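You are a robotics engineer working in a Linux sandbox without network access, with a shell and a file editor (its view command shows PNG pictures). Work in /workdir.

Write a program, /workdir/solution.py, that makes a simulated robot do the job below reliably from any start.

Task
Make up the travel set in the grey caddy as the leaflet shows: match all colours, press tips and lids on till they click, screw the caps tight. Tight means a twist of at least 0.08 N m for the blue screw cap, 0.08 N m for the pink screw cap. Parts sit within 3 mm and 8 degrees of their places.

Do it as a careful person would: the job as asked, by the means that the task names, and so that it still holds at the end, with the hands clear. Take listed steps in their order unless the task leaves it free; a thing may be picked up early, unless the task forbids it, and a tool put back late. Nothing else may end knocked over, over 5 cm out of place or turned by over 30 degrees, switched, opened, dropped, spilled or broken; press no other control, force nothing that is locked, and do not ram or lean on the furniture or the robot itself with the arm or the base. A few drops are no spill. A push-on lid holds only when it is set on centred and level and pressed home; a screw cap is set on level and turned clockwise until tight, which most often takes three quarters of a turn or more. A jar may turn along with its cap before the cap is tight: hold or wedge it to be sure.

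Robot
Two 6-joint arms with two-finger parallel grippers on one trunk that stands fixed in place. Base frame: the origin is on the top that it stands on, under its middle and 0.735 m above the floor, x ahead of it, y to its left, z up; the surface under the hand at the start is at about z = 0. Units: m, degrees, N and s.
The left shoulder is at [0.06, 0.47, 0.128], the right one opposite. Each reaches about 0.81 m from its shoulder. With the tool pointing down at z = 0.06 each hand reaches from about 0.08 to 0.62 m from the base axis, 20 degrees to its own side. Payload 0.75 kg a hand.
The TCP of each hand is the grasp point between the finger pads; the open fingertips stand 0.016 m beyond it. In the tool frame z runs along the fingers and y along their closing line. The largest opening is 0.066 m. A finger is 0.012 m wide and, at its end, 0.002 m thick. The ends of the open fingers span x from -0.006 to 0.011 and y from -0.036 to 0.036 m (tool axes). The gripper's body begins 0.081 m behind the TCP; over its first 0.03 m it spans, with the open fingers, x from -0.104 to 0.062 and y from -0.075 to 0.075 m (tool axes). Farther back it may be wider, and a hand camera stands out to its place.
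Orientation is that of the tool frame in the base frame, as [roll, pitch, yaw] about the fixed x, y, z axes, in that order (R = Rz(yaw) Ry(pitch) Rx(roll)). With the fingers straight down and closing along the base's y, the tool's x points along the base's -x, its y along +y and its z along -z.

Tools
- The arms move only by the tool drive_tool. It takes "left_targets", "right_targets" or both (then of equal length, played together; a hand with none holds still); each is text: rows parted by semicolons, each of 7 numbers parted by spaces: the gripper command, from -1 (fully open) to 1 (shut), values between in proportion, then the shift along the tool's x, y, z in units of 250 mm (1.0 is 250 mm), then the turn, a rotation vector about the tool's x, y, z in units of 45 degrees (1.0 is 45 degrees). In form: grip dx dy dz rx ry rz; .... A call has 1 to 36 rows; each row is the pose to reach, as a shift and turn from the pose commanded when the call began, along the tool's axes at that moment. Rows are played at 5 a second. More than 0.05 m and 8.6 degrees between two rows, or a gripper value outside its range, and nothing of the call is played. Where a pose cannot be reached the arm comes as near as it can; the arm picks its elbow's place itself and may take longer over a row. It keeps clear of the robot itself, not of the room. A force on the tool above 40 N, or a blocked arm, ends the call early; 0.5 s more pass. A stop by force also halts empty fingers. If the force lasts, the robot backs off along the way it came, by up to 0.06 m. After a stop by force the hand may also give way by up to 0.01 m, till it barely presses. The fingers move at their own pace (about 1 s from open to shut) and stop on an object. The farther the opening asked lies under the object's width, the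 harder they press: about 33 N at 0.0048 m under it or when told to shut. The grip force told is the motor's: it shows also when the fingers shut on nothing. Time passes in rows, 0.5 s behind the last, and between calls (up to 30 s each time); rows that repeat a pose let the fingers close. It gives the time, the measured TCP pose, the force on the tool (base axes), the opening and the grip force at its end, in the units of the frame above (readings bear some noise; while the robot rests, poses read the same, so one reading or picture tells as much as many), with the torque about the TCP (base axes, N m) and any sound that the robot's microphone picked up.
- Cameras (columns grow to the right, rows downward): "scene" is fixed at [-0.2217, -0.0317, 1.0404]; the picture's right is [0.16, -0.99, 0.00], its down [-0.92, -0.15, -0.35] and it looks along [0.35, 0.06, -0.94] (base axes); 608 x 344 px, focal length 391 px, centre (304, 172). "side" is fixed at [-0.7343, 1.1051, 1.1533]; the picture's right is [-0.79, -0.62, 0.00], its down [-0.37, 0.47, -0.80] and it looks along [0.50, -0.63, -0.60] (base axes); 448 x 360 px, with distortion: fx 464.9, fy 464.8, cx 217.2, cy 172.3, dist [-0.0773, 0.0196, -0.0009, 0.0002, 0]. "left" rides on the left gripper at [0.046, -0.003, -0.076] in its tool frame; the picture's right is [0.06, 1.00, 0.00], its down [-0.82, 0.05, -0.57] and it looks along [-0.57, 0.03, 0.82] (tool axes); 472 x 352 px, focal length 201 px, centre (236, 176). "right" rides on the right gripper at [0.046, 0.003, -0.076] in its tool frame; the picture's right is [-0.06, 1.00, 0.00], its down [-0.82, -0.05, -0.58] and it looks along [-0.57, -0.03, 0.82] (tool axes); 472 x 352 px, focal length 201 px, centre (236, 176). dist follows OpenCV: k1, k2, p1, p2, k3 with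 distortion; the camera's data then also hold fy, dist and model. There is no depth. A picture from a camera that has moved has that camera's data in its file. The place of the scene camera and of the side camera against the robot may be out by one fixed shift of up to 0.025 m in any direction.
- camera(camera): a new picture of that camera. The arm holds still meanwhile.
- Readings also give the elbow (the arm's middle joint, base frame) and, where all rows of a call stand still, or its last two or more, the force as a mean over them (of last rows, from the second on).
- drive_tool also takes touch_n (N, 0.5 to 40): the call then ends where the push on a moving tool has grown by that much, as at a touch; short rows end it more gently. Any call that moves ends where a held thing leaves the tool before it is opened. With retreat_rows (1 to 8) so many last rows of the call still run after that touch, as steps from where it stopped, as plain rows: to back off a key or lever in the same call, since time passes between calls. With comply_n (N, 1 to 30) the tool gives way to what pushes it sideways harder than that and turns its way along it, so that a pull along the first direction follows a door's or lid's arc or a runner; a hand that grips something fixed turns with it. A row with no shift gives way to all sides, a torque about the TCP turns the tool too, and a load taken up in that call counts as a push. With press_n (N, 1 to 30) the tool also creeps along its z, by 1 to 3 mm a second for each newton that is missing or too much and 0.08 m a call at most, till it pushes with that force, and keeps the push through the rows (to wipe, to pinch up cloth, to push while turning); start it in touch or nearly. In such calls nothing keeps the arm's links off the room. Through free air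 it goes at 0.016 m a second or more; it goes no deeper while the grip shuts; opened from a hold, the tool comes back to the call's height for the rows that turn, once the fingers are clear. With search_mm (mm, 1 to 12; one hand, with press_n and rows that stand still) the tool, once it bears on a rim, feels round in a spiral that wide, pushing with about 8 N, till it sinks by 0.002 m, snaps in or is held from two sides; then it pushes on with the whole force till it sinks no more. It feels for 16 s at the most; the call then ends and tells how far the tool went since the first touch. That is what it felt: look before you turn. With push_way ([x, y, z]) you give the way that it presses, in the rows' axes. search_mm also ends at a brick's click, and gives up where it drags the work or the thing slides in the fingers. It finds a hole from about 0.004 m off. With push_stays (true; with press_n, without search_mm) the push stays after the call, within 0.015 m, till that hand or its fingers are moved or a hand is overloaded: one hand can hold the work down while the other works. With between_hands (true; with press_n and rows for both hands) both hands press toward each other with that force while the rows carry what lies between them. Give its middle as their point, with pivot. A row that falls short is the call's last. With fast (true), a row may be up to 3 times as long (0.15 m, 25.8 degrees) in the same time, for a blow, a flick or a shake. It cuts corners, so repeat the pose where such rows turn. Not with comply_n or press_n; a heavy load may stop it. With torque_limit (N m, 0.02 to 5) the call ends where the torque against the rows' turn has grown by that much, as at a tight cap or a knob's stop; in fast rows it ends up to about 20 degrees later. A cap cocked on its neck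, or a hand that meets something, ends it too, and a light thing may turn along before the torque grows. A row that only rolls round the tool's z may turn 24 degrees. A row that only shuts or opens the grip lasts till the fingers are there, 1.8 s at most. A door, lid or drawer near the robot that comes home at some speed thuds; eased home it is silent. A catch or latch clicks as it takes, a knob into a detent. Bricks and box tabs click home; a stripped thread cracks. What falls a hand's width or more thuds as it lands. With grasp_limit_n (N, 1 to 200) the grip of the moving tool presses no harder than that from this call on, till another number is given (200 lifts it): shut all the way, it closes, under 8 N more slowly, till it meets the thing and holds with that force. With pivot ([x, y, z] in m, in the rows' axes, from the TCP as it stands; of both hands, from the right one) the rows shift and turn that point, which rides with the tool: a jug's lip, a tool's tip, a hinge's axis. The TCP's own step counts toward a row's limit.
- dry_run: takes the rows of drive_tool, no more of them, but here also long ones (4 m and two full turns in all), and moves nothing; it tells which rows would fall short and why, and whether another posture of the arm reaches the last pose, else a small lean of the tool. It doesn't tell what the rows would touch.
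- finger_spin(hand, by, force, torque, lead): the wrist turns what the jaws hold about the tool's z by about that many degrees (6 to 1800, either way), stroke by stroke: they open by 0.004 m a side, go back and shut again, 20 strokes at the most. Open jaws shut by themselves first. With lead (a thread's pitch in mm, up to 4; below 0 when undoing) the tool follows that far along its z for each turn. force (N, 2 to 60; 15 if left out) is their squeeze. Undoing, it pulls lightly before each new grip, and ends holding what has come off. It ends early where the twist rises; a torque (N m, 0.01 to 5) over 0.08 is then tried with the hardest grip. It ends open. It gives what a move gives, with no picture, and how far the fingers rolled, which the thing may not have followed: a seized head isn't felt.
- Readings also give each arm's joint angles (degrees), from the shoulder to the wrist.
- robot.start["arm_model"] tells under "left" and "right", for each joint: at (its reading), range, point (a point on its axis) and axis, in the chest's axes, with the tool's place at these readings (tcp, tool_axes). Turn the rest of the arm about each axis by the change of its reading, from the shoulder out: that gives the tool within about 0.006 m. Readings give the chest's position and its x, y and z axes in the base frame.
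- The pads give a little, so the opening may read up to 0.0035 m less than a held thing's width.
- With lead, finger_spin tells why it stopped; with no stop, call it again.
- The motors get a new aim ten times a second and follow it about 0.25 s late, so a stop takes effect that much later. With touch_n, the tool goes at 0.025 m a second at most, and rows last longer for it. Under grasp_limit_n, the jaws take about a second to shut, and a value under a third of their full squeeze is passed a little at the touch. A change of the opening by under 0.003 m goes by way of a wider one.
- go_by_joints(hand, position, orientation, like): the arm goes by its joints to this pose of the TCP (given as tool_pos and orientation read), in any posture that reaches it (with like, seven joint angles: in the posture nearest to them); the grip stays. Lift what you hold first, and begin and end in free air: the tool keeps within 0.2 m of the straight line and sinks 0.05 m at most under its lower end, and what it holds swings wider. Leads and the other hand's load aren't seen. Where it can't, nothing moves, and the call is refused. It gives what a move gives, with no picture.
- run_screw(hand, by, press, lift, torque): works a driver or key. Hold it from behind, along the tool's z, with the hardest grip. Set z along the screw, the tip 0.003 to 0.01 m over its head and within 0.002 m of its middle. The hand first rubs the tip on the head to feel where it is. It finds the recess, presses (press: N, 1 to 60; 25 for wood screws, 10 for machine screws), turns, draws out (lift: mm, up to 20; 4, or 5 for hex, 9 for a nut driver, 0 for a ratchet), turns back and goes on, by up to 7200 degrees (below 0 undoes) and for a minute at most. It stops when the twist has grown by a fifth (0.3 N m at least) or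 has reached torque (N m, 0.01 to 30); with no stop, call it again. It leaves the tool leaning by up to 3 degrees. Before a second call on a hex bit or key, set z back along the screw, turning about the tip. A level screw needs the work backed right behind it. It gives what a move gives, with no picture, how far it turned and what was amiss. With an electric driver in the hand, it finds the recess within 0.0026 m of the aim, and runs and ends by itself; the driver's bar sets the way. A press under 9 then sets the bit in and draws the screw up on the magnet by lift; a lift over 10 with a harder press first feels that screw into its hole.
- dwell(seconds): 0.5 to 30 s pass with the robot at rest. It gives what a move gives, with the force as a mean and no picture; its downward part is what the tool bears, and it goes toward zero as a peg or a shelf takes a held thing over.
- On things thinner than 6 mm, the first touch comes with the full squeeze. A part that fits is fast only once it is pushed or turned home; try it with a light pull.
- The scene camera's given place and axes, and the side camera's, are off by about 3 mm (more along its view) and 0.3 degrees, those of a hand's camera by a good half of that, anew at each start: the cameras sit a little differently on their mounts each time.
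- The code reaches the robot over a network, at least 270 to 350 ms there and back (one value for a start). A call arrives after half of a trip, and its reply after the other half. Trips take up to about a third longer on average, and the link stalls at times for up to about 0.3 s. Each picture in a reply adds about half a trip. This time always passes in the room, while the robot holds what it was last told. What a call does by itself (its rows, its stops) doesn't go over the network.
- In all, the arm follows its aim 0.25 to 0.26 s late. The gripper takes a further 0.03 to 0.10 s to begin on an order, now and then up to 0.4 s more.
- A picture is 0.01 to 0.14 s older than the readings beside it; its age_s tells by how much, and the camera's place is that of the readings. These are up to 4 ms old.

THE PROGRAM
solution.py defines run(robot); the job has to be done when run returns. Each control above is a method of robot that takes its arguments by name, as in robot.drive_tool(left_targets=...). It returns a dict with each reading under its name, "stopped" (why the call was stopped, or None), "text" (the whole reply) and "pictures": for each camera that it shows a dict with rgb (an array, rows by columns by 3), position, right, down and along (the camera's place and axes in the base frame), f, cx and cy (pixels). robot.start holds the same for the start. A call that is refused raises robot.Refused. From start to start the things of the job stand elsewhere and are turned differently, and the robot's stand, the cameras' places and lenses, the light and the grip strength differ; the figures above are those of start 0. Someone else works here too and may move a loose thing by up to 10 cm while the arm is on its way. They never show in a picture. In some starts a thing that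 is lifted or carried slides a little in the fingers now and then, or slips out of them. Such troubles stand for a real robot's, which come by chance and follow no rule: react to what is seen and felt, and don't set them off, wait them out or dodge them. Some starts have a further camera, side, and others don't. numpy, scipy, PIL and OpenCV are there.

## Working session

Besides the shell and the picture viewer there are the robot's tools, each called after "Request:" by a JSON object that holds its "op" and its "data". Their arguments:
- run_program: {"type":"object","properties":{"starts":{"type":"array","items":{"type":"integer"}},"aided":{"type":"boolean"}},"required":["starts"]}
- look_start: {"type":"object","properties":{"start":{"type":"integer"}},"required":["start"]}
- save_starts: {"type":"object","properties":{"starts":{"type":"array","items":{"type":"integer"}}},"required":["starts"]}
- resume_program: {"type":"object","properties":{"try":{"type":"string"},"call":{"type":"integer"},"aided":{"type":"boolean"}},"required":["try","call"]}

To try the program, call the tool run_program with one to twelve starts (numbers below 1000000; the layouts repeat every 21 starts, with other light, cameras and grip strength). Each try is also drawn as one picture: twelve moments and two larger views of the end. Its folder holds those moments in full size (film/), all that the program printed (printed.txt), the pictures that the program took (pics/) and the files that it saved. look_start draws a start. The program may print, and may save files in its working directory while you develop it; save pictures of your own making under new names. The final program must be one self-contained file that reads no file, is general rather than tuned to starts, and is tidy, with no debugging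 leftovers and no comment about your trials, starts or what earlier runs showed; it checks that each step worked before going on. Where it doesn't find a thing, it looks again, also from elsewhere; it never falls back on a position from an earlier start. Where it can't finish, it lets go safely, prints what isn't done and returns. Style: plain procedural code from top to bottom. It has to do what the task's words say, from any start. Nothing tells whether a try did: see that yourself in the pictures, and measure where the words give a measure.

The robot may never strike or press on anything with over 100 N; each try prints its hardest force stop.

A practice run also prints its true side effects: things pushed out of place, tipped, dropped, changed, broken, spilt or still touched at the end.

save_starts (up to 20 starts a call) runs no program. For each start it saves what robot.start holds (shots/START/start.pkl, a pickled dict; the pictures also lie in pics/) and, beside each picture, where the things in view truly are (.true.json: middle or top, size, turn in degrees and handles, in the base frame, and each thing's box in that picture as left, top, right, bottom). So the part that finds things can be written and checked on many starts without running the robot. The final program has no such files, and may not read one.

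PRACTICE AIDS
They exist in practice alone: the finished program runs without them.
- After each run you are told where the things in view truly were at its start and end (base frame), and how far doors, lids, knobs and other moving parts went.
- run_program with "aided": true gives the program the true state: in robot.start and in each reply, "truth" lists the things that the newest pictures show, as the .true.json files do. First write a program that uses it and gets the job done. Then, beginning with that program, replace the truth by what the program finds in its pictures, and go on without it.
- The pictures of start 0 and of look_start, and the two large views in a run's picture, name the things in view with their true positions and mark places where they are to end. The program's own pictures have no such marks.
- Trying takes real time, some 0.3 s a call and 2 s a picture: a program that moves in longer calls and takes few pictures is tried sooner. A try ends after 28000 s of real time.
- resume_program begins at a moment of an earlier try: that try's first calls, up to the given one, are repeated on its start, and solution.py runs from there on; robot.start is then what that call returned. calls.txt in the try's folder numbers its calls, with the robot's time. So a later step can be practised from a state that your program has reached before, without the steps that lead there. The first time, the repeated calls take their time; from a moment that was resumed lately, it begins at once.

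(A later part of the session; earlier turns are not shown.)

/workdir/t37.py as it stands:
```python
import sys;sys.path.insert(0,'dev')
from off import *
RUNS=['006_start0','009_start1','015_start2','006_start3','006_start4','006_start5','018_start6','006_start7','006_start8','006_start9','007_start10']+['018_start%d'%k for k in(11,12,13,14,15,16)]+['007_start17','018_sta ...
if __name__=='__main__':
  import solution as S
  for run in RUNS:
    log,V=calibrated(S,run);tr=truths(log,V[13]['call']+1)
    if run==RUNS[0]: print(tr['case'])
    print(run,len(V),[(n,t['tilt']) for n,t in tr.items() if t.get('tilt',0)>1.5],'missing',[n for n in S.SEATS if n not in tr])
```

```bash
cd /workdir && sed -n 301,570p src/7_handle.py; cat dev/rec.py dev/aid.py
```

```text
    if not review_around(goal[:3, 3], view) and distance(mapped(goal, SHAPES[name]['hull']), all_but(name, 'table', *HOLDERS), 0.02).min() < 0.02:
        raise Trouble('the place for the %s is taken' % name)
    travel(hand, joints_for(hand, raised(goal, 0.025) @ inverse(arm['hold'])))
    glide(hand, raised(goal, 0.004) @ inverse(arm['hold']), 0.04)
    for level in (0, -1.5, -3):
        bear(hand, raised(goal, level * MM), -UP, 2)
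        dbg('  down', offset(place[name], goal) / [MM, MM, MM, DEG, DEG, DEG], arm['push'])
        if arm['push'] > 2.5:
            break
    let_go(hand, min(arm['width'] + 0.012, OPEN))
    place[name] = goal
    review(name, look(hand))


def mouth_of(name, plan):
    return seat_of(name) @ shift(z=SEATS[name][2] * MM) @ turn(Z, plan['turn'])


def sunk(name):
    return seat_of(name)[Z, 3] + SEATS[name][2] * MM - place[name][Z, 3]


def leaning(mouth, way, back, height, tilt):
    return nudged(mouth, np.r_[height * UP - back * way, tilt * np.cross(UP, way)])


def outward(hand, point):
    """The level direction in which the arm is stiffest."""
    return unit((point - SHOULDER[hand]) * [1, 1, 0])


def ways_in(name, plan):
    """Directions in which the part may lean on its way in, the best first."""
    hand, mouth = plan['hand'], mouth_of(name, plan)
    tilt, back, *_, corner = ENTRIES[kind(name)] * ENTRY_UNITS
    stiff = outward(hand, mouth[:3, 3])
    if corner:
        ways = rotated(turn(Z, np.array([corner, -corner, np.pi + corner, np.pi - corner])), mouth[:3, X])
    else:
        ways = rotated(turn(Z, np.arange(0, 360, 30) * DEG), stiff)
    seated = raised(mouth, -SEATS[name][2] * MM)
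    tools = np.array([[leaning(mouth, way, back, height, tilt) for height in (0.02, 0.001)] + [seated] for way in ways]) @ inverse(arms[hand]['hold'])
    costs = comfort(hand, tools, arms[hand]['width'], all_but(name), 3) + 2 * (1 - abs(ways @ stiff)) - 0.3 * ways @ stiff * np.sign(back)
    if not np.isfinite(costs).any():
        raise Trouble('the %s cannot go in as it is held' % name)
    return ways[np.argsort(costs)[:np.isfinite(costs).sum()]]


def hover(name, plan, way, height):
    """The tool pose that holds the part's low edge this high over the mouth."""
    tilt, back, reach = (ENTRIES[kind(name)] * ENTRY_UNITS)[:3]
    return leaning(mouth_of(name, plan), way, back, reach * np.sin(tilt) + height, tilt) @ inverse(arms[plan['hand']]['hold'])


def sight_work(hand):
    """Looks at the held part and at its seat."""
    view = look(hand)
    refit_held(hand, view)
    if not sight_seat(arms[hand]['part'], view):
        raise Trouble('the caddy does not show')


def lead_in(name, plan, way):
    """Dips the part's low edge into the mouth, slides it to the wall, and straightens it on the way down."""
    hand, mouth = plan['hand'], mouth_of(name, plan)
    tilt, back, _, strength, depth = (ENTRIES[kind(name)] * ENTRY_UNITS)[:5]
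    slide, stiff = way * np.sign(back), outward(hand, mouth[:3, 3])
    push = strength * (slide + 1.2 * stiff * (slide @ stiff))
    dbg('  hover', rel(name, plan, way))
    for level in np.array([0, -1.5, -3]) * MM:
        bear(hand, leaning(mouth, way, back, level, tilt), -2 * UP, 2 if level else 3)
        dbg('  dip', rel(name, plan, way), arms[hand]['push'])
        if arms[hand]['push'] > 2.4:
            break
    bear(hand, leaning(mouth, way, 0, level, tilt), push - 2 * UP, 4)
    dbg('  slide', rel(name, plan, way), arms[hand]['push'])
    bear(hand, raised(mouth, level - 0.001), push - 2.5 * UP, 5)
    dbg('  straight', rel(name, plan, way), arms[hand]['push'])
    bear(hand, raised(mouth, -depth), 0.2 * push - UP, 3)
    dbg('  sink', rel(name, plan, way), arms[hand]['push'])


def lower(name, plan):
    """Takes the part on down toward its seat till it meets resistance."""
    hand, depth = plan['hand'], SEATS[name][2] * MM
    for level in np.r_[np.arange(sunk(name) + 0.005, depth - 0.002, 0.005), depth]:
        if kind(name) in ('cap', *SNAPPING) or arms[hand]['push'] > 6:
            break
        bear(hand, raised(mouth_of(name, plan), -level), -(3 if level == depth else 1) * UP, 2)
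        dbg('  lower', rel(name, plan), arms[hand]['push'])


def insert(name, plan):
    """Brings the held part over its seat and into it."""
    hand = plan['hand']
    arm = arms[hand]
    over_nozzle = 0.017 * (kind(name) == 'cap')
    travel(hand, overhead(hand, hover(name, plan, ways_in(name, plan)[0], 0.022 + over_nozzle), arm['width']))
    before = place['caddy']
    sight_work(hand)
    if length(place['caddy'][:3, 3] - before[:3, 3]) > 0.012:
        travel(hand, overhead(hand, hover(name, plan, ways_in(name, plan)[0], 0.022 + over_nozzle), arm['width']))
        sight_work(hand)
    ways = ways_in(name, plan)
    dbg('  way', ways[0], outward(hand, seat_of(name)[:3, 3]))
    if sunk(name) < -0.04 - over_nozzle:
        travel(hand, joints_for(hand, hover(name, plan, ways[0], 0.02 + over_nozzle)))
    if over_nozzle:
        trim(hand, hover(name, plan, ways[0], over_nozzle + 0.004), arm['hold'][:3, 3], 1.2 * MM)
    for attempt in range(5):
        way = ways[attempt // 2 % len(ways)]
        glide(hand, hover(name, plan, way, 0.005), 0.04)
        sight_work(hand)
        trim(hand, hover(name, plan, way, 0.004 if over_nozzle else 0.003), arm['hold'][:3, 3], 0.9 * MM)
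        lead_in(name, plan, way)
        if sunk(name) > 2.5 * MM:
            lower(name, plan)
        if sunk(name) > ENTRIES[kind(name)][5] * MM or 'snap' in session['heard']:
            return
        glide(hand, raised(tool_pose(hand), max(sunk(name), 0) + 0.005))
    raise Trouble('the %s does not go in' % name)


def press_home(name, plan):
    """Presses a tip or lid till it clicks, lets go of the part and looks how it stands."""
    hand = plan['hand']
    status[name] = 'started'
    for force in (7, 12, 18, 24, 29):
        if kind(name) in SNAPPING and 'snap' not in session['heard'] and length(give(hand, place[name], force * UP)[:3]) < 0.03:
            bear(hand, raised(mouth_of(name, plan), -sunk(name)), -force * UP, 3)
            dbg('  press', force, rel(name, plan), arms[hand]['push'])
    if kind(name) in SNAPPING and 'snap' in session['heard']:
        session['fast'].add(name)
    leeway = 3.5 if sunk(name) > (SEATS[name][2] - 3) * MM else 1.5
    let_go(hand, plan['release'])
    if not any(judge(name, view, leeway) for view in (side_looks(hand, tool_pose(hand)) if name == 'mirror' else [look(hand)])):
        status[name] = 'done' if name in session['fast'] else 'lost'


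def deliver(name, aside=False):
    """Takes a loose part to its seat, or to a better place."""
    plan = plan_for(name, aside)
    dbg('PLAN', name, plan and {key: value for key, value in plan.items() if key != 'pinch'}, plan and plan['pinch'][:4], 'from', middle_of(name, place[name]) / MM, lean(place[name]) / DEG)
    if not plan:
        raise Trouble('no hand can take the %s' % name)
    hand = plan['hand']
    grip(name, plan)
    glide(hand, raised(tool_pose(hand), 0.03))
    refit_held(hand, look(hand))
    session['heard'] = ''
    if 'stop' in plan:
        session['moved'].append(name)
        set_down(hand, plan['stop'] @ turn(Z, plan['turn']))
    else:
        insert(name, plan)
        press_home(name, plan)


def push_again(name):
    """Grips a part that has stuck on its way in and pushes it on; if that fails, it is to be put in anew."""
    grasps = [grasp for hand in HANDS for grasp in grasps_of(name, place[name], hand, all_but(name), 2)]
    if not grasps:
        raise Trouble('no hand can take the %s' % name)
    plan = min(grasps, key=lambda grasp: grasp['cost'])
    grip(name, plan)
    plan.update(turn=turn_in_seat(name), release=plan['opening'])
    session['heard'] = ''
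    lower(name, plan)
    press_home(name, plan)
    if status[name] == 'started':
        status[name] = 'loose'


def free_arc(name):
    """The hand that can turn the cap farthest in one stroke, the cap's heading at the start, and the number of steps."""
    hold, best = hold_of(CAP_PINCH, 0, 0), (None, 0, 0)
    for hand in sorted(HANDS, key=parked):
        q = np.tile(joints_for(hand, upright(place[name]) @ inverse(hold)), (27, 1))
        q[:, 5] = -SIDE[hand] * np.linspace(-13, 13, 27) * CAP_STEP / 2
        tools = tool_pose(hand, q)
        good = comfort(hand, np.stack([tools, raised(tools, 0.04)], 1), CAP_OPENING, all_but(name, name.replace('cap', 'tip'))) < 5
        for first in np.flatnonzero(good):
            steps = (np.r_[good[first:], False].argmin() - 1) // 2
            if steps > best[2] + 2 * (best[0] not in (None, hand)):
                best = hand, heading(tools[first] @ hold), steps
    return best


def twist_by(hand, axis, angle):
    """Turns the held cap clockwise about this upright axis while pressing it down."""
    cap = place[arms[hand]['part']]
    bear(hand, shift(*axis[:2], cap[Z, 3]) @ turn(Z, heading(cap) - angle), -5 * UP, int(np.ceil(abs(angle) / (8.1 * DEG))))
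    dbg('  twist', heading(cap) / DEG, (place[arms[hand]['part']][:3, 3] - axis) / MM, arms[hand]['twist'], arms[hand]['push'], arms[hand]['width'] / MM)


def stroke(hand, steps, twists):
    """Turns the held cap on by so many steps; tells whether it has come tight."""
    arm = arms[hand]
    axis = place[arm['part']][:3, 3]
    for _ in range(steps):
        twist_by(hand, axis, CAP_STEP)
        tight = np.median(twists) + TIGHT_TWIST
        if arm['twist'] > tight - 0.02:
            twist_by(hand, axis, CAP_STEP / 3)
            if arm['twist'] > tight:
                return True
        twists.append(arm['twist'])
        if length((place[arm['part']][:3, 3] - axis)[:2]) > 0.004 or not within_range(arm['q'] + [0, 0, 0, 0, 0, -SIDE[hand] * 1.5 * CAP_STEP]):
            break
    return False


def screw(name):
    """Turns a cap that sits on its neck, stroke by stroke, till it is tight."""
    hand, first, steps = free_arc(name)
    dbg('SCREW', name, hand, first / DEG, steps)
    if not hand:
        raise Trouble('no hand can turn the %s' % name)
    plan = {'hand': hand, 'pinch': CAP_PINCH, 'slant': 0, 'spin': 0, 'opening': CAP_OPENING}
    arm, twists = arms[hand], [0.06]
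    place[name] = shift(*place[name][:3, 3]) @ turn(Z, first)
    grip(name, plan)
    for _ in range(int(np.ceil(60 / steps))):
        axis, start = place[name][:2, 3], arm['q'][5]
        tight = stroke(hand, steps, twists)
        if tight:
            break
        open_up(hand, CAP_OPENING)
        place[name] = shift(*axis, place[name][Z, 3]) @ turn(Z, first)
        back = np.r_[arm['aim'][:5], start]
        play(hand, rows_along(hand, [arm['aim'], back], 0.05, 22 * DEG) + [back], fast=True)
        glide(hand, grasp_pose(name, plan))
        trim(hand, grasp_pose(name, plan), [0, 0, 0.012], 0.9 * MM, 3)
        shut_on(name, plan)
    let_go(hand, CAP_OPENING)
    height = height_in_seat(name, look(hand))
    dbg('  tight', tight, height)
    if height is None:
        status[name] = 'lost'
    if not tight or height is not None and height > 2.5 * MM:
        raise Trouble('the %s does not come tight' % name)
    session['fast'].add(name)
    status[name] = 'done'


def recover(hand):
    """Frees the hand after a trouble; a loose part that it still holds goes back to where it came from."""
    arm = arms[hand]
    name = arm['part']
    if name and status[name] == 'loose' and holding(hand):
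        for back in (True, False):
            try:
                glide(hand, raised(tool_pose(hand), 0.03 * back))
                return set_down(hand, arm['origin'] if back else dropped(name, place[name]))
            except Trouble as trouble:
                dbg('  while putting back:', trouble)
                if not arm['part'] or not holding(hand):
                    break
    if name:
        status[name] = 'lost'
        place[name] = place[name] if holding(hand) else dropped(name, place[name])
    try:
        if arm['part'] or arm['opening'] == 0:
            arm['part'] = None
            stay(hand, min(arm['width'] + 0.012, OPEN))
        low = clearance(hand, arm['q'], arm['width'], {'table': pose()}, None, SAFE_HEIGHT)[0]
        if low < SAFE_HEIGHT - 0.01:
            glide(hand, raised(tool_pose(hand), min(SAFE_HEIGHT - low, 0.04)))
    except Trouble as trouble:
        print(trouble)


# ======== development only
import pickle as _pickle, time as _time, traceback as _tb
_out = []
_snap = {}
def _fmt(x):
    if isinstance(x, np.ndarray): return '[' + ' '.join('%.1f' % v for v in (x.ravel() if x.ndim < 2 else np.r_[x[:3, 3] * 1000, lean(x) / DEG])) + ']'
    if isinstance(x, float): return '%.2f' % x
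    if isinstance(x, dict): return ' '.join('%s=%s' % (k, _fmt(v)) for k, v in x.items())
    if isinstance(x, (tuple, list)): return '(' + ' '.join(map(_fmt, x)) + ')'
    return str(x)
def dbg(*a):
    s = ' '.join(map(_fmt, a))
    if _out:
        print('[%d %.0f]' % (len(_out[1]) - 1, _out[2][0]), s, file=_out[0], flush=True)
    else:
        print(s)
def _slim(r):
    r = dict(r)
    if r.get('pictures'):
        r['pictures'] = {k: {a: b for a, b in p.items() if a != 'rgb'} for k, p in r['pictures'].items()}
    return r
class _Rec:
    def __init__(s, robot):
        s.r = robot; s.start = robot.start; s.Refused = robot.Refused
    def __getattr__(s, name):
        def call(**k):
            try:
                r = getattr(s.r, name)(**k)
            except s.r.Refused as e:
                dbg('REFUSED', name, str(e)[:300]); _out[3].append((len(_out[1]), name, str(e))); raise
            _out[1].append((name, k, _slim(r)))
            if name == 'camera':
                _snap[len(_out[1]) - 1] = _pickle.loads(_pickle.dumps((place, status, arms)))
            _out[2][0] = r.get('t', _out[2][0])
            extra = [l for l in r['text'].split('\n') if l and not l.startswith(('left_', 'right_', 'chest', 't:', 'right joints', 'left joints'))]
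            if name != 'camera' and (extra or r['stopped']) and not (name == 'dry_run' and 'short' not in r['text']):
                dbg('   >', name, ' | '.join(extra)[:400])
            return r
        return call
_job = run
def run(robot):
    _out[:] = [open('dbg.txt', 'w'), [('start', {}, dict(robot.start))], [0.0], []]
    t0, c0 = _time.time(), _time.process_time()
    try:
        (globals().get('experiment') or _job)(_Rec(robot))
    except Exception:
        dbg(_tb.format_exc()); print(_tb.format_exc()[-600:])
    dbg('real %.0f cpu %.0f' % (_time.time() - t0, _time.process_time() - c0))
    _pickle.dump(_snap, open('snap.pkl', 'wb'))
    _pickle.dump((_out[1], _out[3]), open('log.pkl', 'wb'))

NAMES={'travel caddy':'caddy','flat lens case':'case','pocket mirror':'mirror','lens applicator':'applicator','travel set leaflet':'leaflet','first travel set parts board':'left board','second travel set parts board':'right board'}
def short(n): return NAMES.get(n) or n.split()[0]+' '+n.split()[-1]
def all_truth():
    d={}
    for e in _out[1] if _out else ():
        for t in e[2].get('truth') or []: d[short(t['name'])]=t
    return d
def rel(name,plan,way=np.array([1.,0,0])):
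    o=offset(place[name],mouth_of(name,plan));A=np.array([way,np.cross(UP,way),[0,0,1]]);return np.r_[A@o[:3]/MM,A@o[3:]/DEG]
def dbg_truth(name):
    tr=all_truth()
    if name in tr and 'caddy' in tr:
        c=tr['caddy'];t=tr[name];p=mapped(inverse(shift(*c['centre'][:2],0)@turn(Z,c['yaw']*DEG)),np.array(t['centre'],float))/MM
        dbg('  TRUTH',name,status[name],'in caddy',p[:2],t['foot_top_z'],'yaw',t['yaw']-c['yaw'],'tilt',t.get('tilt',0))
def dbg_checkpoint(tag):
    if not _out: return
    dbg('CHECKPOINT',tag,'call',len(_out[1])-1)
    _pickle.dump((arms,place,status,{k:v for k,v in session.items() if k not in('robot',)}),open('ck_%s.pkl'%tag.replace(' ','_'),'wb'))
def restore(robot,run,tag):
    a,p,st,s=_pickle.load(open('/workdir/runs/%s/ck_%s.pkl'%(run,tag.replace(' ','_')),'rb'))
    arms.update(a);place.clear();place.update(p);status.update(st);session.update(s,robot=robot)
```

```bash
cd /workdir && export OMP_NUM_THREADS=1 OPENBLAS_NUM_THREADS=1 && cat t39.py t64.py && (timeout 560 python t39.py 5 7 10 > /tmp/a.txt 2>&1 & timeout 560 python t39.py 15 19 > /tmp/b.txt 2>&1; wait); grep -v hollow /tmp/a.txt /tmp/b.txt | cut -c1-200 | tail -70
```

```text
from t37 import *
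import solution as S,os
np.set_printoptions(precision=1)
if not os.environ.get('V'): S.dbg=lambda *a:0
for k in map(int,sys.argv[1:]):
    run=RUNS[k];log,V=calibrated(S,run);V=V[:14];tr=truths(log,V[13]['call']+1);d=S.place['caddy'][:2,3]-tr['caddy']['centre'][:2]
    t0=time.time();S.locate_fixtures(V);t1=time.time();out=[]
    for n in('leaflet','left board','right board','mirror','applicator'):
        t=tr[n];T=S.place[n];F=T@S.inverse(S.LEAFLET_PANEL) if n=='leaflet' else T
        e=(F[:3,3]-np.r_[d+t['centre'][:2],t['foot_top_z'][0]])*1000;y=(S.heading(F)/S.DEG-t['yaw']+180)%360-180
        if n=='applicator':y=0
        if np.abs(e).max()>8 or abs(y)>2.5 or os.environ.get('V'): out.append('   !! %s %s %.1f'%(n,e,y))
    for n in S.LOOSE:
        f=S.locate(n,V);t=tr.get(n)
        if not f: out.append('   !! %s none'%n);continue
        S.place[n]=T=f['pose'];s='%s views %d filled %.2f share %.2f count %.0f'%(n,f['views'],f['filled'],f['share'],f['count'])
        if not t: out.append('   ?? '+s+str(S.middle_of(n,T)));continue
        e=(S.middle_of(n,T)-np.r_[d,0]-t['centre'])*1000;tl=S.lean(T)/S.DEG;y=0
        if n=='case' or 'bottle' in n and tl<20: y=(S.heading(T)/S.DEG-t['yaw']+180)%360-180
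        if 'bottle' in n: y=(y+45)%90-45
        bad=np.abs(e).max()>6.5 or abs(tl-t.get('tilt',0))>6 or abs(y)>6
        if bad or f['filled']<0.45 or f['share']<0.6 or os.environ.get('V'): out.append('   %s %s err %s tilt %.0f/%.0f yaw %.0f'%('!!' if bad else '  ',s,e,tl,t.get('tilt',0),y))
    print(k,run,'%.1fs %.1fs'%(t1-t0,time.time()-t1));print('\n'.join(out))
    pickle.dump(dict(S.place),open('v/place_%d.pkl'%k,'wb'))
from t37 import *
import solution as S
from solution import *
S.dbg=lambda *a:0
ims=[]
for k in (5,7,10,15,19):
    log,V=calibrated(S,RUNS[k],40);V=V[:14];place.update(pickle.load(open('v/place_%d.pkl'%k,'rb')))
    for n in('blue cap','pink cap'):
        if lean(place[n])<0.5: continue
        p=middle_of(n,place[n]);some=views_on(p,V,all_but(n,'table'));some=sorted(some,key=lambda i:length(V[i]['camera'][:3,3]-p))[:9]
        row=[]
        for i in some:
            im=patch_of(S,V[i],n,place[n],150,draw=0);c=unit(V[i]['camera'][:3,3]-p)@place[n][:3,Z]
            cv2.putText(im,'%d %.2f'%(k,-c),(2,12),0,0.45,(0,255,255),1);row.append(im)
        ims+=row+[row[0]*0]*(9-len(row))
sheet(ims,9)
/tmp/a.txt:5 006_start5 1.6s 7.1s
/tmp/a.txt:      blue cap views 13 filled 0.40 share 0.85 count 415 err [0.4 1.  0.5] tilt 90/91 yaw 0
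/tmp/a.txt:7 006_start7 1.6s 8.7s
/tmp/a.txt:
/tmp/a.txt:10 007_start10 1.6s 7.6s
/tmp/a.txt:
/tmp/b.txt:15 018_start15 1.6s 9.3s
/tmp/b.txt:
/tmp/b.txt:19 018_start19 1.6s 8.4s
/tmp/b.txt:
```

```bash
cd /workdir && export OMP_NUM_THREADS=1 OPENBLAS_NUM_THREADS=1 && python t64.py
```

```text
(no output)
```

View /workdir/v/a.png

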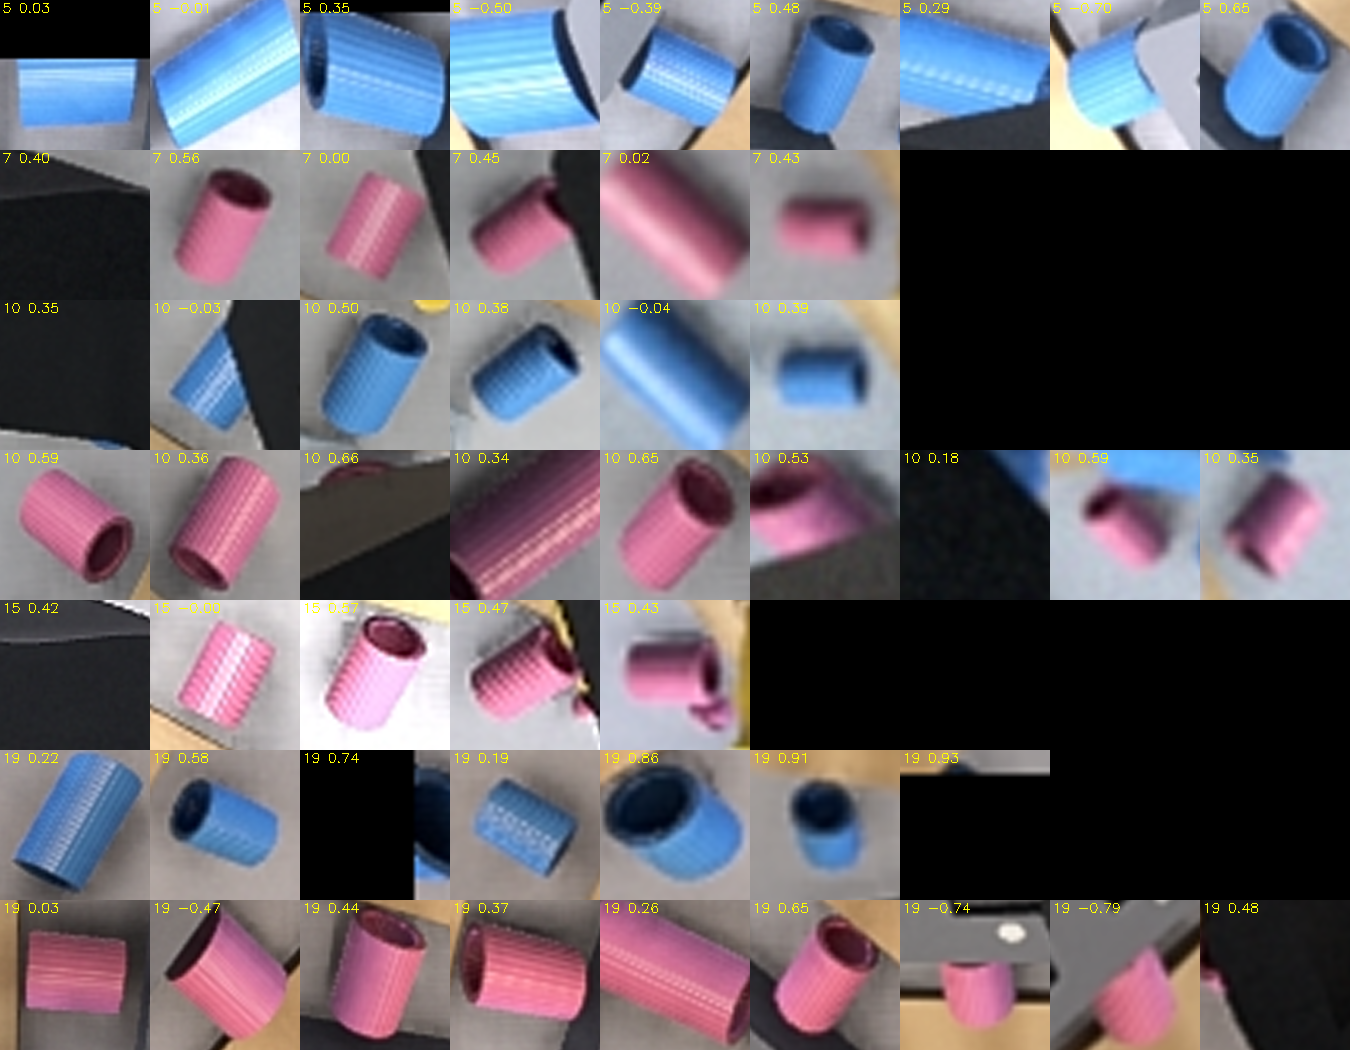

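```bash
cd /workdir && grep -n "pop\|snap\|TROUBLE\|SLID\|TRUTH\|PLAN" runs/020_start5/dbg.txt | cut -c1-230 | head -60
```

```text
13:[48 68] PLAN blue bottle cost=0.12 hand=left slant=0.21 spin=4.71 opening=0.04 release=0.04 turn=-4.71 (0 38 7 26) from [-60.3 94.0 31.6] 0.04
39:[76 122]   TRUTH blue bottle done in caddy [-56.0 24.0] (0.01 0.07) yaw 180.00 tilt 0
41:[76 122] PLAN pink bottle cost=0.86 hand=left slant=-0.42 spin=3.14 opening=0.04 release=0.04 turn=-1.57 (0 38 7 26) from [92.9 333.2 34.7] 0.09
70:[108 167]   TRUTH pink bottle done in caddy [-1.6 24.0] (0.01 0.07) yaw 179.00 tilt 0
73:[108 167] PLAN blue tip cost=4.29 hand=left slant=1.47 spin=0.00 opening=0.03 release=0.02 turn=4.19 (0 17 2 11) from [235.0 40.6 6.5] 104.00
85:[117 188] TROUBLE blue tip the fingers have missed the blue tip
87:[119 192] PLAN pink tip cost=0.04 hand=left slant=0.00 spin=6.02 opening=0.03 release=0.02 turn=-1.57 (0 15.50 3 11) from [238.9 144.3 20.8] 3.27
129:[154 245]    > drive_tool heard: snap
135:[159 251]   TRUTH pink tip done in caddy [-1.6 24.0] (0.07 0.09) yaw -18.00 tilt 0
140:[162 254]   TRUTH blue tip started in caddy [-113.2 105.0] (-0.01 0.02) yaw -81.00 tilt 105
167:[174 275] TROUBLE blue tip the fingers have missed the blue tip
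179:[182 284]   TRUTH blue tip loose in caddy [-113.2 105.0] (-0.01 0.02) yaw -81.00 tilt 105
181:[182 284] PLAN blue tip cost=4.68 hand=left slant=1.47 spin=0.00 opening=0.03 release=0.02 turn=4.19 (0 17 2 11) from [251.9 63.5 7.2] 103.99
195:[196 314] TROUBLE blue tip the caddy does not show
203:[206 329] PLAN blue tip cost=6.53 hand=left slant=-1.88 spin=3.14 opening=0.03 release=0.02 turn=0.00 stop=[308.4 320.0 9.4 104.0] (0 17 2 11) from [252.8 65.2 6.3] 104.33
215:[217 352]   SLID 0.57 31.27 [-3.7 0.2 0.9 -0.0 0.0 0.9]
221:[227 368]   TRUTH blue tip loose in caddy [-367.9 180.4] (-0.01 0.02) yaw 19.00 tilt 104
223:[227 368] PLAN blue tip cost=4.33 hand=left slant=1.47 spin=0.00 opening=0.03 release=0.02 turn=4.19 (0 17 2 11) from [322.4 320.4 6.3] 103.88
236:[241 389] TROUBLE blue tip the caddy does not show
242:[251 405] PLAN blue tip cost=5.42 hand=left slant=-1.26 spin=3.14 opening=0.03 release=0.02 turn=-2.09 (0 17 2 11) from [323.1 322.0 6.4] 104.37
259:[270 432]   SLID 0.62 32.80 [-3.0 0.6 4.9 -0.0 0.0 0.0]
274:[281 449]   TRUTH blue tip lost in caddy [-104.8 12.8] (-0.01 0.02) yaw -59.00 tilt 105
289:[287 457]   TRUTH blue tip loose in caddy [-104.8 12.8] (-0.01 0.02) yaw -59.00 tilt 105
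291:[287 457] PLAN blue cap cost=6.43 hand=left slant=-1.26 spin=3.14 opening=0.03 release=0.03 turn=0.00 stop=[308.2 310.1 11.4 90.0] (0 19 4 23) from [186.9 54.5 9.2] 89.17
307:[307 486]   TRUTH blue tip loose in caddy [-104.8 12.8] (-0.01 0.02) yaw -55.00 tilt 104
309:[307 486] PLAN blue tip cost=4.01 hand=left slant=1.47 spin=0.00 opening=0.03 release=0.02 turn=4.19 (0 17 2 11) from [160.1 55.2 7.8] 103.92
320:[318 501]   SLID 0.74 48.58 [3.0 0.2 -0.9 -0.0 0.1 0.4]
337:[331 522]    > drive_tool heard: snap
340:[335 526]   TRUTH blue tip done in caddy [-55.6 24.0] (0.07 0.09) yaw 0.00 tilt 0
343:[335 526] PLAN blue cap cost=2.35 hand=left slant=0.84 spin=0.00 opening=0.04 release=0.03 turn=3.93 (0 19 4 23) from [320.0 320.0 9.9] 89.81
405:[386 605] TROUBLE blue cap the blue cap does not go in
416:[402 628]   TRUTH pink cap loose in caddy [-286.7 76.0] (0.01 0.04) yaw -53.00 tilt 0
418:[402 628] PLAN pink cap cost=0.01 hand=left slant=0.00 spin=0.00 opening=0.04 release=0.03 turn=0.26 (0 21 8 23) from [218.8 237.3 24.4] 0.03
451:[431 670]   TRUTH pink cap started in caddy [-1.6 24.0] (0.07 0.10) yaw -60.00 tilt 0
523:[491 766]   TRUTH pink cap done in caddy [-1.6 24.0] (0.06 0.09) yaw -62.00 tilt 0
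525:[491 766] PLAN blue cap cost=2.75 hand=left slant=-0.84 spin=3.14 opening=0.04 release=0.03 turn=-2.09 (0 19 4 23) from [324.2 323.5 9.3] 90.28
587:[542 845] TROUBLE blue cap the blue cap does not go in
589:[545 850]   SLID 0.96 74.40 [1.0 0.1 -1.5 -0.0 -8.0 -1.0]
593:[552 860] PLAN blue cap cost=4.11 hand=left slant=1.26 spin=0.00 opening=0.04 release=0.03 turn=3.93 (0 19 4 23) from [318.5 319.8 10.2] 89.33
604:[565 880] TROUBLE blue cap the caddy does not show
609:[575 896] PLAN blue cap cost=4.28 hand=left slant=-1.26 spin=3.14 opening=0.04 release=0.03 turn=-2.09 (0 21 8 23) from [319.0 320.8 11.3] 89.66
635:[600 932]   SLID 0.76 61.50 [1.8 0.1 -5.0 0.0 -0.1 -0.6]
644:[605 941]    > drive_tool heard: pop
646:[607 942]   SLID 0.59 48.00 [4.3 -0.3 4.3 0.0 -0.0 3.3]
659:[616 956]   TRUTH blue cap lost in caddy [-154.7 77.7] (0.00 0.04) yaw 61.00 tilt 91
668:[622 964]   TRUTH blue cap loose in caddy [-154.7 77.7] (0.00 0.04) yaw 61.00 tilt 91
670:[622 964] PLAN blue cap cost=3.15 hand=left slant=1.26 spin=0.00 opening=0.03 release=0.03 turn=4.19 (0 21 8 23) from [223.6 105.5 20.1] 90.06
681:[633 977]   SLID 0.72 78.71 [0.4 -0.0 0.3 -0.0 2.8 0.3]
683:[635 982]   SLID 0.74 81.17 [0.1 0.2 0.2 0.0 2.8 -0.6]
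685:[635 982] TROUBLE blue cap the caddy does not show
692:[645 999] PLAN blue cap cost=4.34 hand=left slant=-1.26 spin=3.14 opening=0.03 release=0.03 turn=-2.09 (0 21 8 23) from [222.1 107.4 19.0] 90.72
725:[675 1042]   TRUTH blue cap started in caddy [-55.6 24.0] (0.07 0.10) yaw -74.00 tilt 0
794:[731 1132]   TRUTH blue cap done in caddy [-55.6 24.0] (0.06 0.09) yaw -74.00 tilt 0
797:[731 1132] PLAN case cost=4.09 hand=right slant=-0.42 spin=0.79 opening=0.04 release=0.03 turn=0.00 stop=[340.0 -360.0 0.0 0.0] (18 13 3 24) from [165.5 -344.2 15.2] 13.33
810:[752 1172]   TRUTH case loose in caddy [313.2 182.6] (0.00 0.02) yaw 168.00 tilt 0
812:[752 1172] PLAN case cost=0.13 hand=right slant=0.21 spin=0.52 opening=0.04 release=0.03 turn=0.00 (18 13 3 24) from [336.5 -361.3 7.1] 0.56
820:[763 1185] TROUBLE case the fingers do not get round the case
822:[764 1188] PLAN case cost=0.22 hand=right slant=-0.21 spin=3.67 opening=0.04 release=0.03 turn=0.00 (18 13 3 24) from [336.2 -360.9 6.3] 0.50
845:[789 1224]   TRUTH case done in caddy [-28.5 -26.5] (0.02 0.04) yaw 0.00 tilt 0
848:[789 1224] PLAN green lid cost=1.49 hand=right slant=0.00 spin=0.00 opening=0.05 release=0.04 turn=0.79 (0 6.50 4 29) from [-52.2 -242.9 7.0] 0.06
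```

```bash
cd /workdir && cat dev/snap.py t63.py t53.py; cat mock.py | head -150
```

```text
"State before each look of a run: from snap.pkl, or by replaying the log through the run's own program."
import copy,importlib.util,os,pickle,sys
sys.path.insert(0,'/workdir/dev')
from off import *
def snaps(run,program='/tmp/sol_mock.py'):
    f='/workdir/runs/%s/snap.pkl'%run
    if not os.path.exists(f):
        log=load(run);refs=pickle.load(open('runs/%s/log.pkl'%run,'rb'))[1]
        spec=importlib.util.spec_from_file_location('old',program);O=importlib.util.module_from_spec(spec);spec.loader.exec_module(O)
        O.dbg=lambda *a:0;out={}
        class R:
            class Refused(Exception): pass
            start=log[0][2];k=0
            def __getattr__(s,name):
                def call(**kw):
                    if refs and refs[0][0]==s.k+1 and refs[0][1]==name: raise s.Refused(refs.pop(0)[2])
                    s.k+=1;assert log[s.k][0]==name,(s.k,name,log[s.k][0])
                    if name=='camera': out[s.k]=copy.deepcopy((O.place,O.status,O.arms))
                    return log[s.k][2]
                return call
        try: O._job(R())
        except AssertionError as e: print('diverged',e)
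        pickle.dump(out,open(f,'wb'))
    return pickle.load(open(f,'rb'))
_cache={}
def at(S,run,call):
    "puts the state before that look into S and gives the view"
    if run not in _cache: _cache[run]=(load(run),snaps(run))
    log,sn=_cache[run];p,st,a=copy.deepcopy(sn[call])
    S.place.clear();S.place.update(p);S.status.update(st);S.arms.update(a);r=log[call][2]
    class R: camera=staticmethod(lambda camera:r)
    S.session.update(robot=R,heard='',fast=set(),tried=[],moved=[]);v=S.look(log[call][1]['camera']);v['call']=call;v['truth']=truths(log,call+1);return v
def looks(run):
    if run not in _cache: _cache[run]=(load(run),snaps(run))
    return sorted(_cache[run][1])
if __name__=='__main__':
    for run in sys.argv[1:]: print(run,len(snaps(run)))
import sys,re;sys.path.insert(0,'dev')
from snap import *
import solution as S
from solution import *
S.dbg=lambda *a:0
# t63.py run:call ... : the held part, before and after refit_held
ims=[]
for a in sys.argv[1:]:
    run,c=a.split(':');v=at(S,run,int(c));n=arms[v['hand']]['part'];T=v['tool']@arms[v['hand']]['anchor']
    ims.append(patch_of(S,v,n,T,230,draw=0));cv2.putText(ims[-1],a[-7:],(4,16),0,0.5,(0,255,255),2)
    ims.append(patch_of(S,v,n,T,230));refit_held(v['hand'],v);ims.append(patch_of(S,v,n,place[n],230))
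sheet(ims,6)
import sys;sys.path.insert(0,'dev')
from snap import *
import solution as S,snap
S.dbg=lambda *a:0
# believed and true middle of the held part, in the tool frame
for run in sys.argv[1:]:
    last=None;L=looks(run);log=snap._cache[run][0]
    for i,c in enumerate(L[14:-1],14):
        sn=snap._cache[run][1][c];h=log[c][1]['camera'];n=sn[2][h]['part']
        if not n: last=None;continue
        v=at(S,run,c);now={short(t['name']):t for t in log[c][2].get('truth') or []}
        if n not in now: continue
        t=now[n];cad=v['truth']['caddy'];d=np.r_[S.place['caddy'][:2,3]-cad['centre'][:2],0]
        p=S.mapped(S.inverse(v['tool']),np.array(t['centre'])+d)*1000
        b=S.mapped(S.arms[h]['hold'],S.SHAPES[n]['centre'])*1000
        s='%s %d %s true %s believed %s tilt %s / %.0f'%(run[4:],c,n,p.round(1),b.round(1),t.get('tilt',0),S.lean(S.place[n])/S.DEG)
        if last is None or np.abs(p-last[0]).max()>2 or np.abs(b-last[1]).max()>2: print(s if last is None else '      '+s)
        last=p,b
"Runs the job logic on a perfect stand-in robot with stubbed vision."
from t37 import *
import solution as S
from solution import *
import os,traceback
VERB=os.environ.get('V')
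lines=[]
S.dbg=(lambda *a:print(*a)) if VERB else (lambda *a: lines.append(a) if a and a[0] in('TROUBLE','PLAN','SCREW','  while putting back:') else 0)
class Fake:
    class Refused(Exception): pass
    def __init__(s): s.q={h:arms[h]['q'].copy() for h in HANDS};s.cmd={h:forward(h,resting_aim(h,s.q[h],0)) for h in HANDS};s.w={h:OPEN for h in HANDS};s.t=0;s.obj=0;s.text='';s.turned=0;s.twist=0.05;s.calls=0
    def reply(s):
        r={'stopped':None,'text':s.text};s.text='';s.calls+=1
        for h in HANDS:
            T=forward(h,s.q[h]);r.update({h+'_tool_pos':T[:3,3],h+'_orientation':Rotation.from_matrix(T[:3,:3]).as_euler('xyz',degrees=True),h+'_joint angles':np.insert(s.q[h]/DEG,2,0),h+'_grip_width':s.w[h],h+'_ft_force':np.zeros(3),h+'_torque':np.array([0,0,s.twist])})
        return r
    def settle(s,h):
        a=backward(h,s.cmd[h]);q=a.copy();b=arms[h]['bias'];arms[h]['bias']=np.zeros(6)
        for _ in range(3): q=q+a-resting_aim(h,q,0)
        arms[h]['bias']=b;old=s.q[h];q=q-np.clip(q-old,-FRICTION_BAND,FRICTION_BAND)
        n=arms[h]['part']
        if n and status[n]!='done':
            T=tool_pose(h,q)@arms[h]['hold']
            if SEATS[n][0] in place and length((T-seat_of(n))[:2,3])<0.012:
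                floor=seat_of(n)[2,3]+(max(0,6.5*MM*(1-s.turned/720)) if kind(n)=='cap' else 0)
                if T[2,3]<floor:
                    if kind(n) in('tip','lid') and floor-T[2,3]>0.004: s.text='heard: snap'
                    q=joints_for(h,raised(T,floor-T[2,3])@inverse(arms[h]['hold']))
                if kind(n)=='cap': s.turned+=abs(q[5]-old[5])/DEG*(status[n]=='started');s.twist=0.2 if s.turned>720 else 0.05
            if kind(n)!='cap' or status[n]=='loose': s.turned=0;s.twist=0.05
        s.q[h]=q
    def go_by_joints(s,hand,position,like,orientation):
        s.cmd[hand]=pose(Rotation.from_euler('xyz',orientation,degrees=True).as_matrix(),position);s.settle(hand);s.t+=2;return s.reply()
    def drive_tool(s,fast=False,**k):
        (key,text),=k.items();h=key.split('_')[0];rows=np.array([r.split() for r in text.split(';')],float);assert 1<=len(rows)<=36 and np.isfinite(rows).all()
        Ts=pose(Rotation.from_rotvec(rows[:,4:]*45,degrees=True).as_matrix(),rows[:,1:4]*0.25);last=pose()
        for T in Ts:
            o=offset(T,last);last=T
            if length(o[:3])>0.05*(3 if fast else 1) or length(o[3:])>8.6*DEG*(3 if fast else 1): raise s.Refused('step')
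        s.cmd[h]=s.cmd[h]@Ts[-1];o=(1-rows[-1,0])/2*OPEN;s.w[h]=o if o>1e-4 else s.obj;s.settle(h);s.t+=0.85+0.2*len(rows);return s.reply()
def fake_look(hand):
    session['robot'].t+=0.5;session['looks']=session.get('looks',0)+1
    return {'hand':hand,'tool':tool_pose(hand),'camera':tool_pose(hand)@arms[hand]['mount']}
real_fit=S.fit
def fake_fit(name,expected,views,*a,**k): return {'pose':expected,'share':0.9,'count':50.,'total':55.,'move':np.zeros(6)}
real_shut=S.shut_on
def shut(name,plan): session['robot'].obj=(plan['pinch'][3]-1.3)*MM;real_shut(name,plan)
real_plan=S.plan_path
def pp(hand,start,goal,opening):
    r=real_plan(hand,start,goal,opening)
    if r is None and os.environ.get('WHY'):
        pickle.dump((place,arms,hand,start,goal,opening),open('/tmp/why_%d.pkl'%k,'wb')) if not os.path.exists('/tmp/why_%d.pkl'%k) else 0
        load,things=load_of(hand),all_but(arms[hand]['part'])
        print('WHY',[f.name+':%d'%f.lineno for f in traceback.extract_stack()[-5:-1]],'start',tool_pose(hand,start)[:3,3]*1000,'goal',tool_pose(hand,goal)[:3,3]*1000,goal/DEG,'open',opening)
        for nm,q in(('start',start),('goal',goal)):
            print('  ',nm,{n:round(1000*clearance(hand,q,opening,{n:f},load)[0],1) for n,f in things.items() if clearance(hand,q,opening,{n:f},load)[0]<0.015},'self',1000*self_clearance(hand,q,opening,arms[other_hand(hand)]['q']))
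    return r
S.plan_path=pp
real={n:getattr(S,n) for n in('look','fit','evidence','coverage','shut_on')}
for k in map(int,sys.argv[1:]):
    for n,f in real.items(): setattr(S,n,f)
    log,V=calibrated(S,RUNS[k],40);place.update(pickle.load(open('v/place_%d.pkl'%k,'rb')));status.update(dict.fromkeys(SEATS,'loose'))
    S.look=fake_look;S.fit=fake_fit;S.evidence=lambda *a:0;S.coverage=lambda n,f,*a:(-length(f[...,:3,3]-place[n][:3,3]),np.ones(f.shape[:-2]));S.shut_on=shut
    for h in HANDS: arms[h].update(q=home(h),sure=False)
    R=session['robot']=Fake();lines.clear();t0=time.time()
    try:
        S.make_up_set()
        for h in HANDS: park(h)
    except Exception: traceback.print_exc()
    print(k,'sim %.0f s, %d calls, %d looks, cpu %.0f'%(R.t,R.calls,session['looks'],time.time()-t0),[n for n in status if status[n]!='done'],[l[1:] for l in lines if l[0] not in('PLAN','SCREW')],[l[2::2] for l in lines if l[0]=='SCREW'],flush=True)
```

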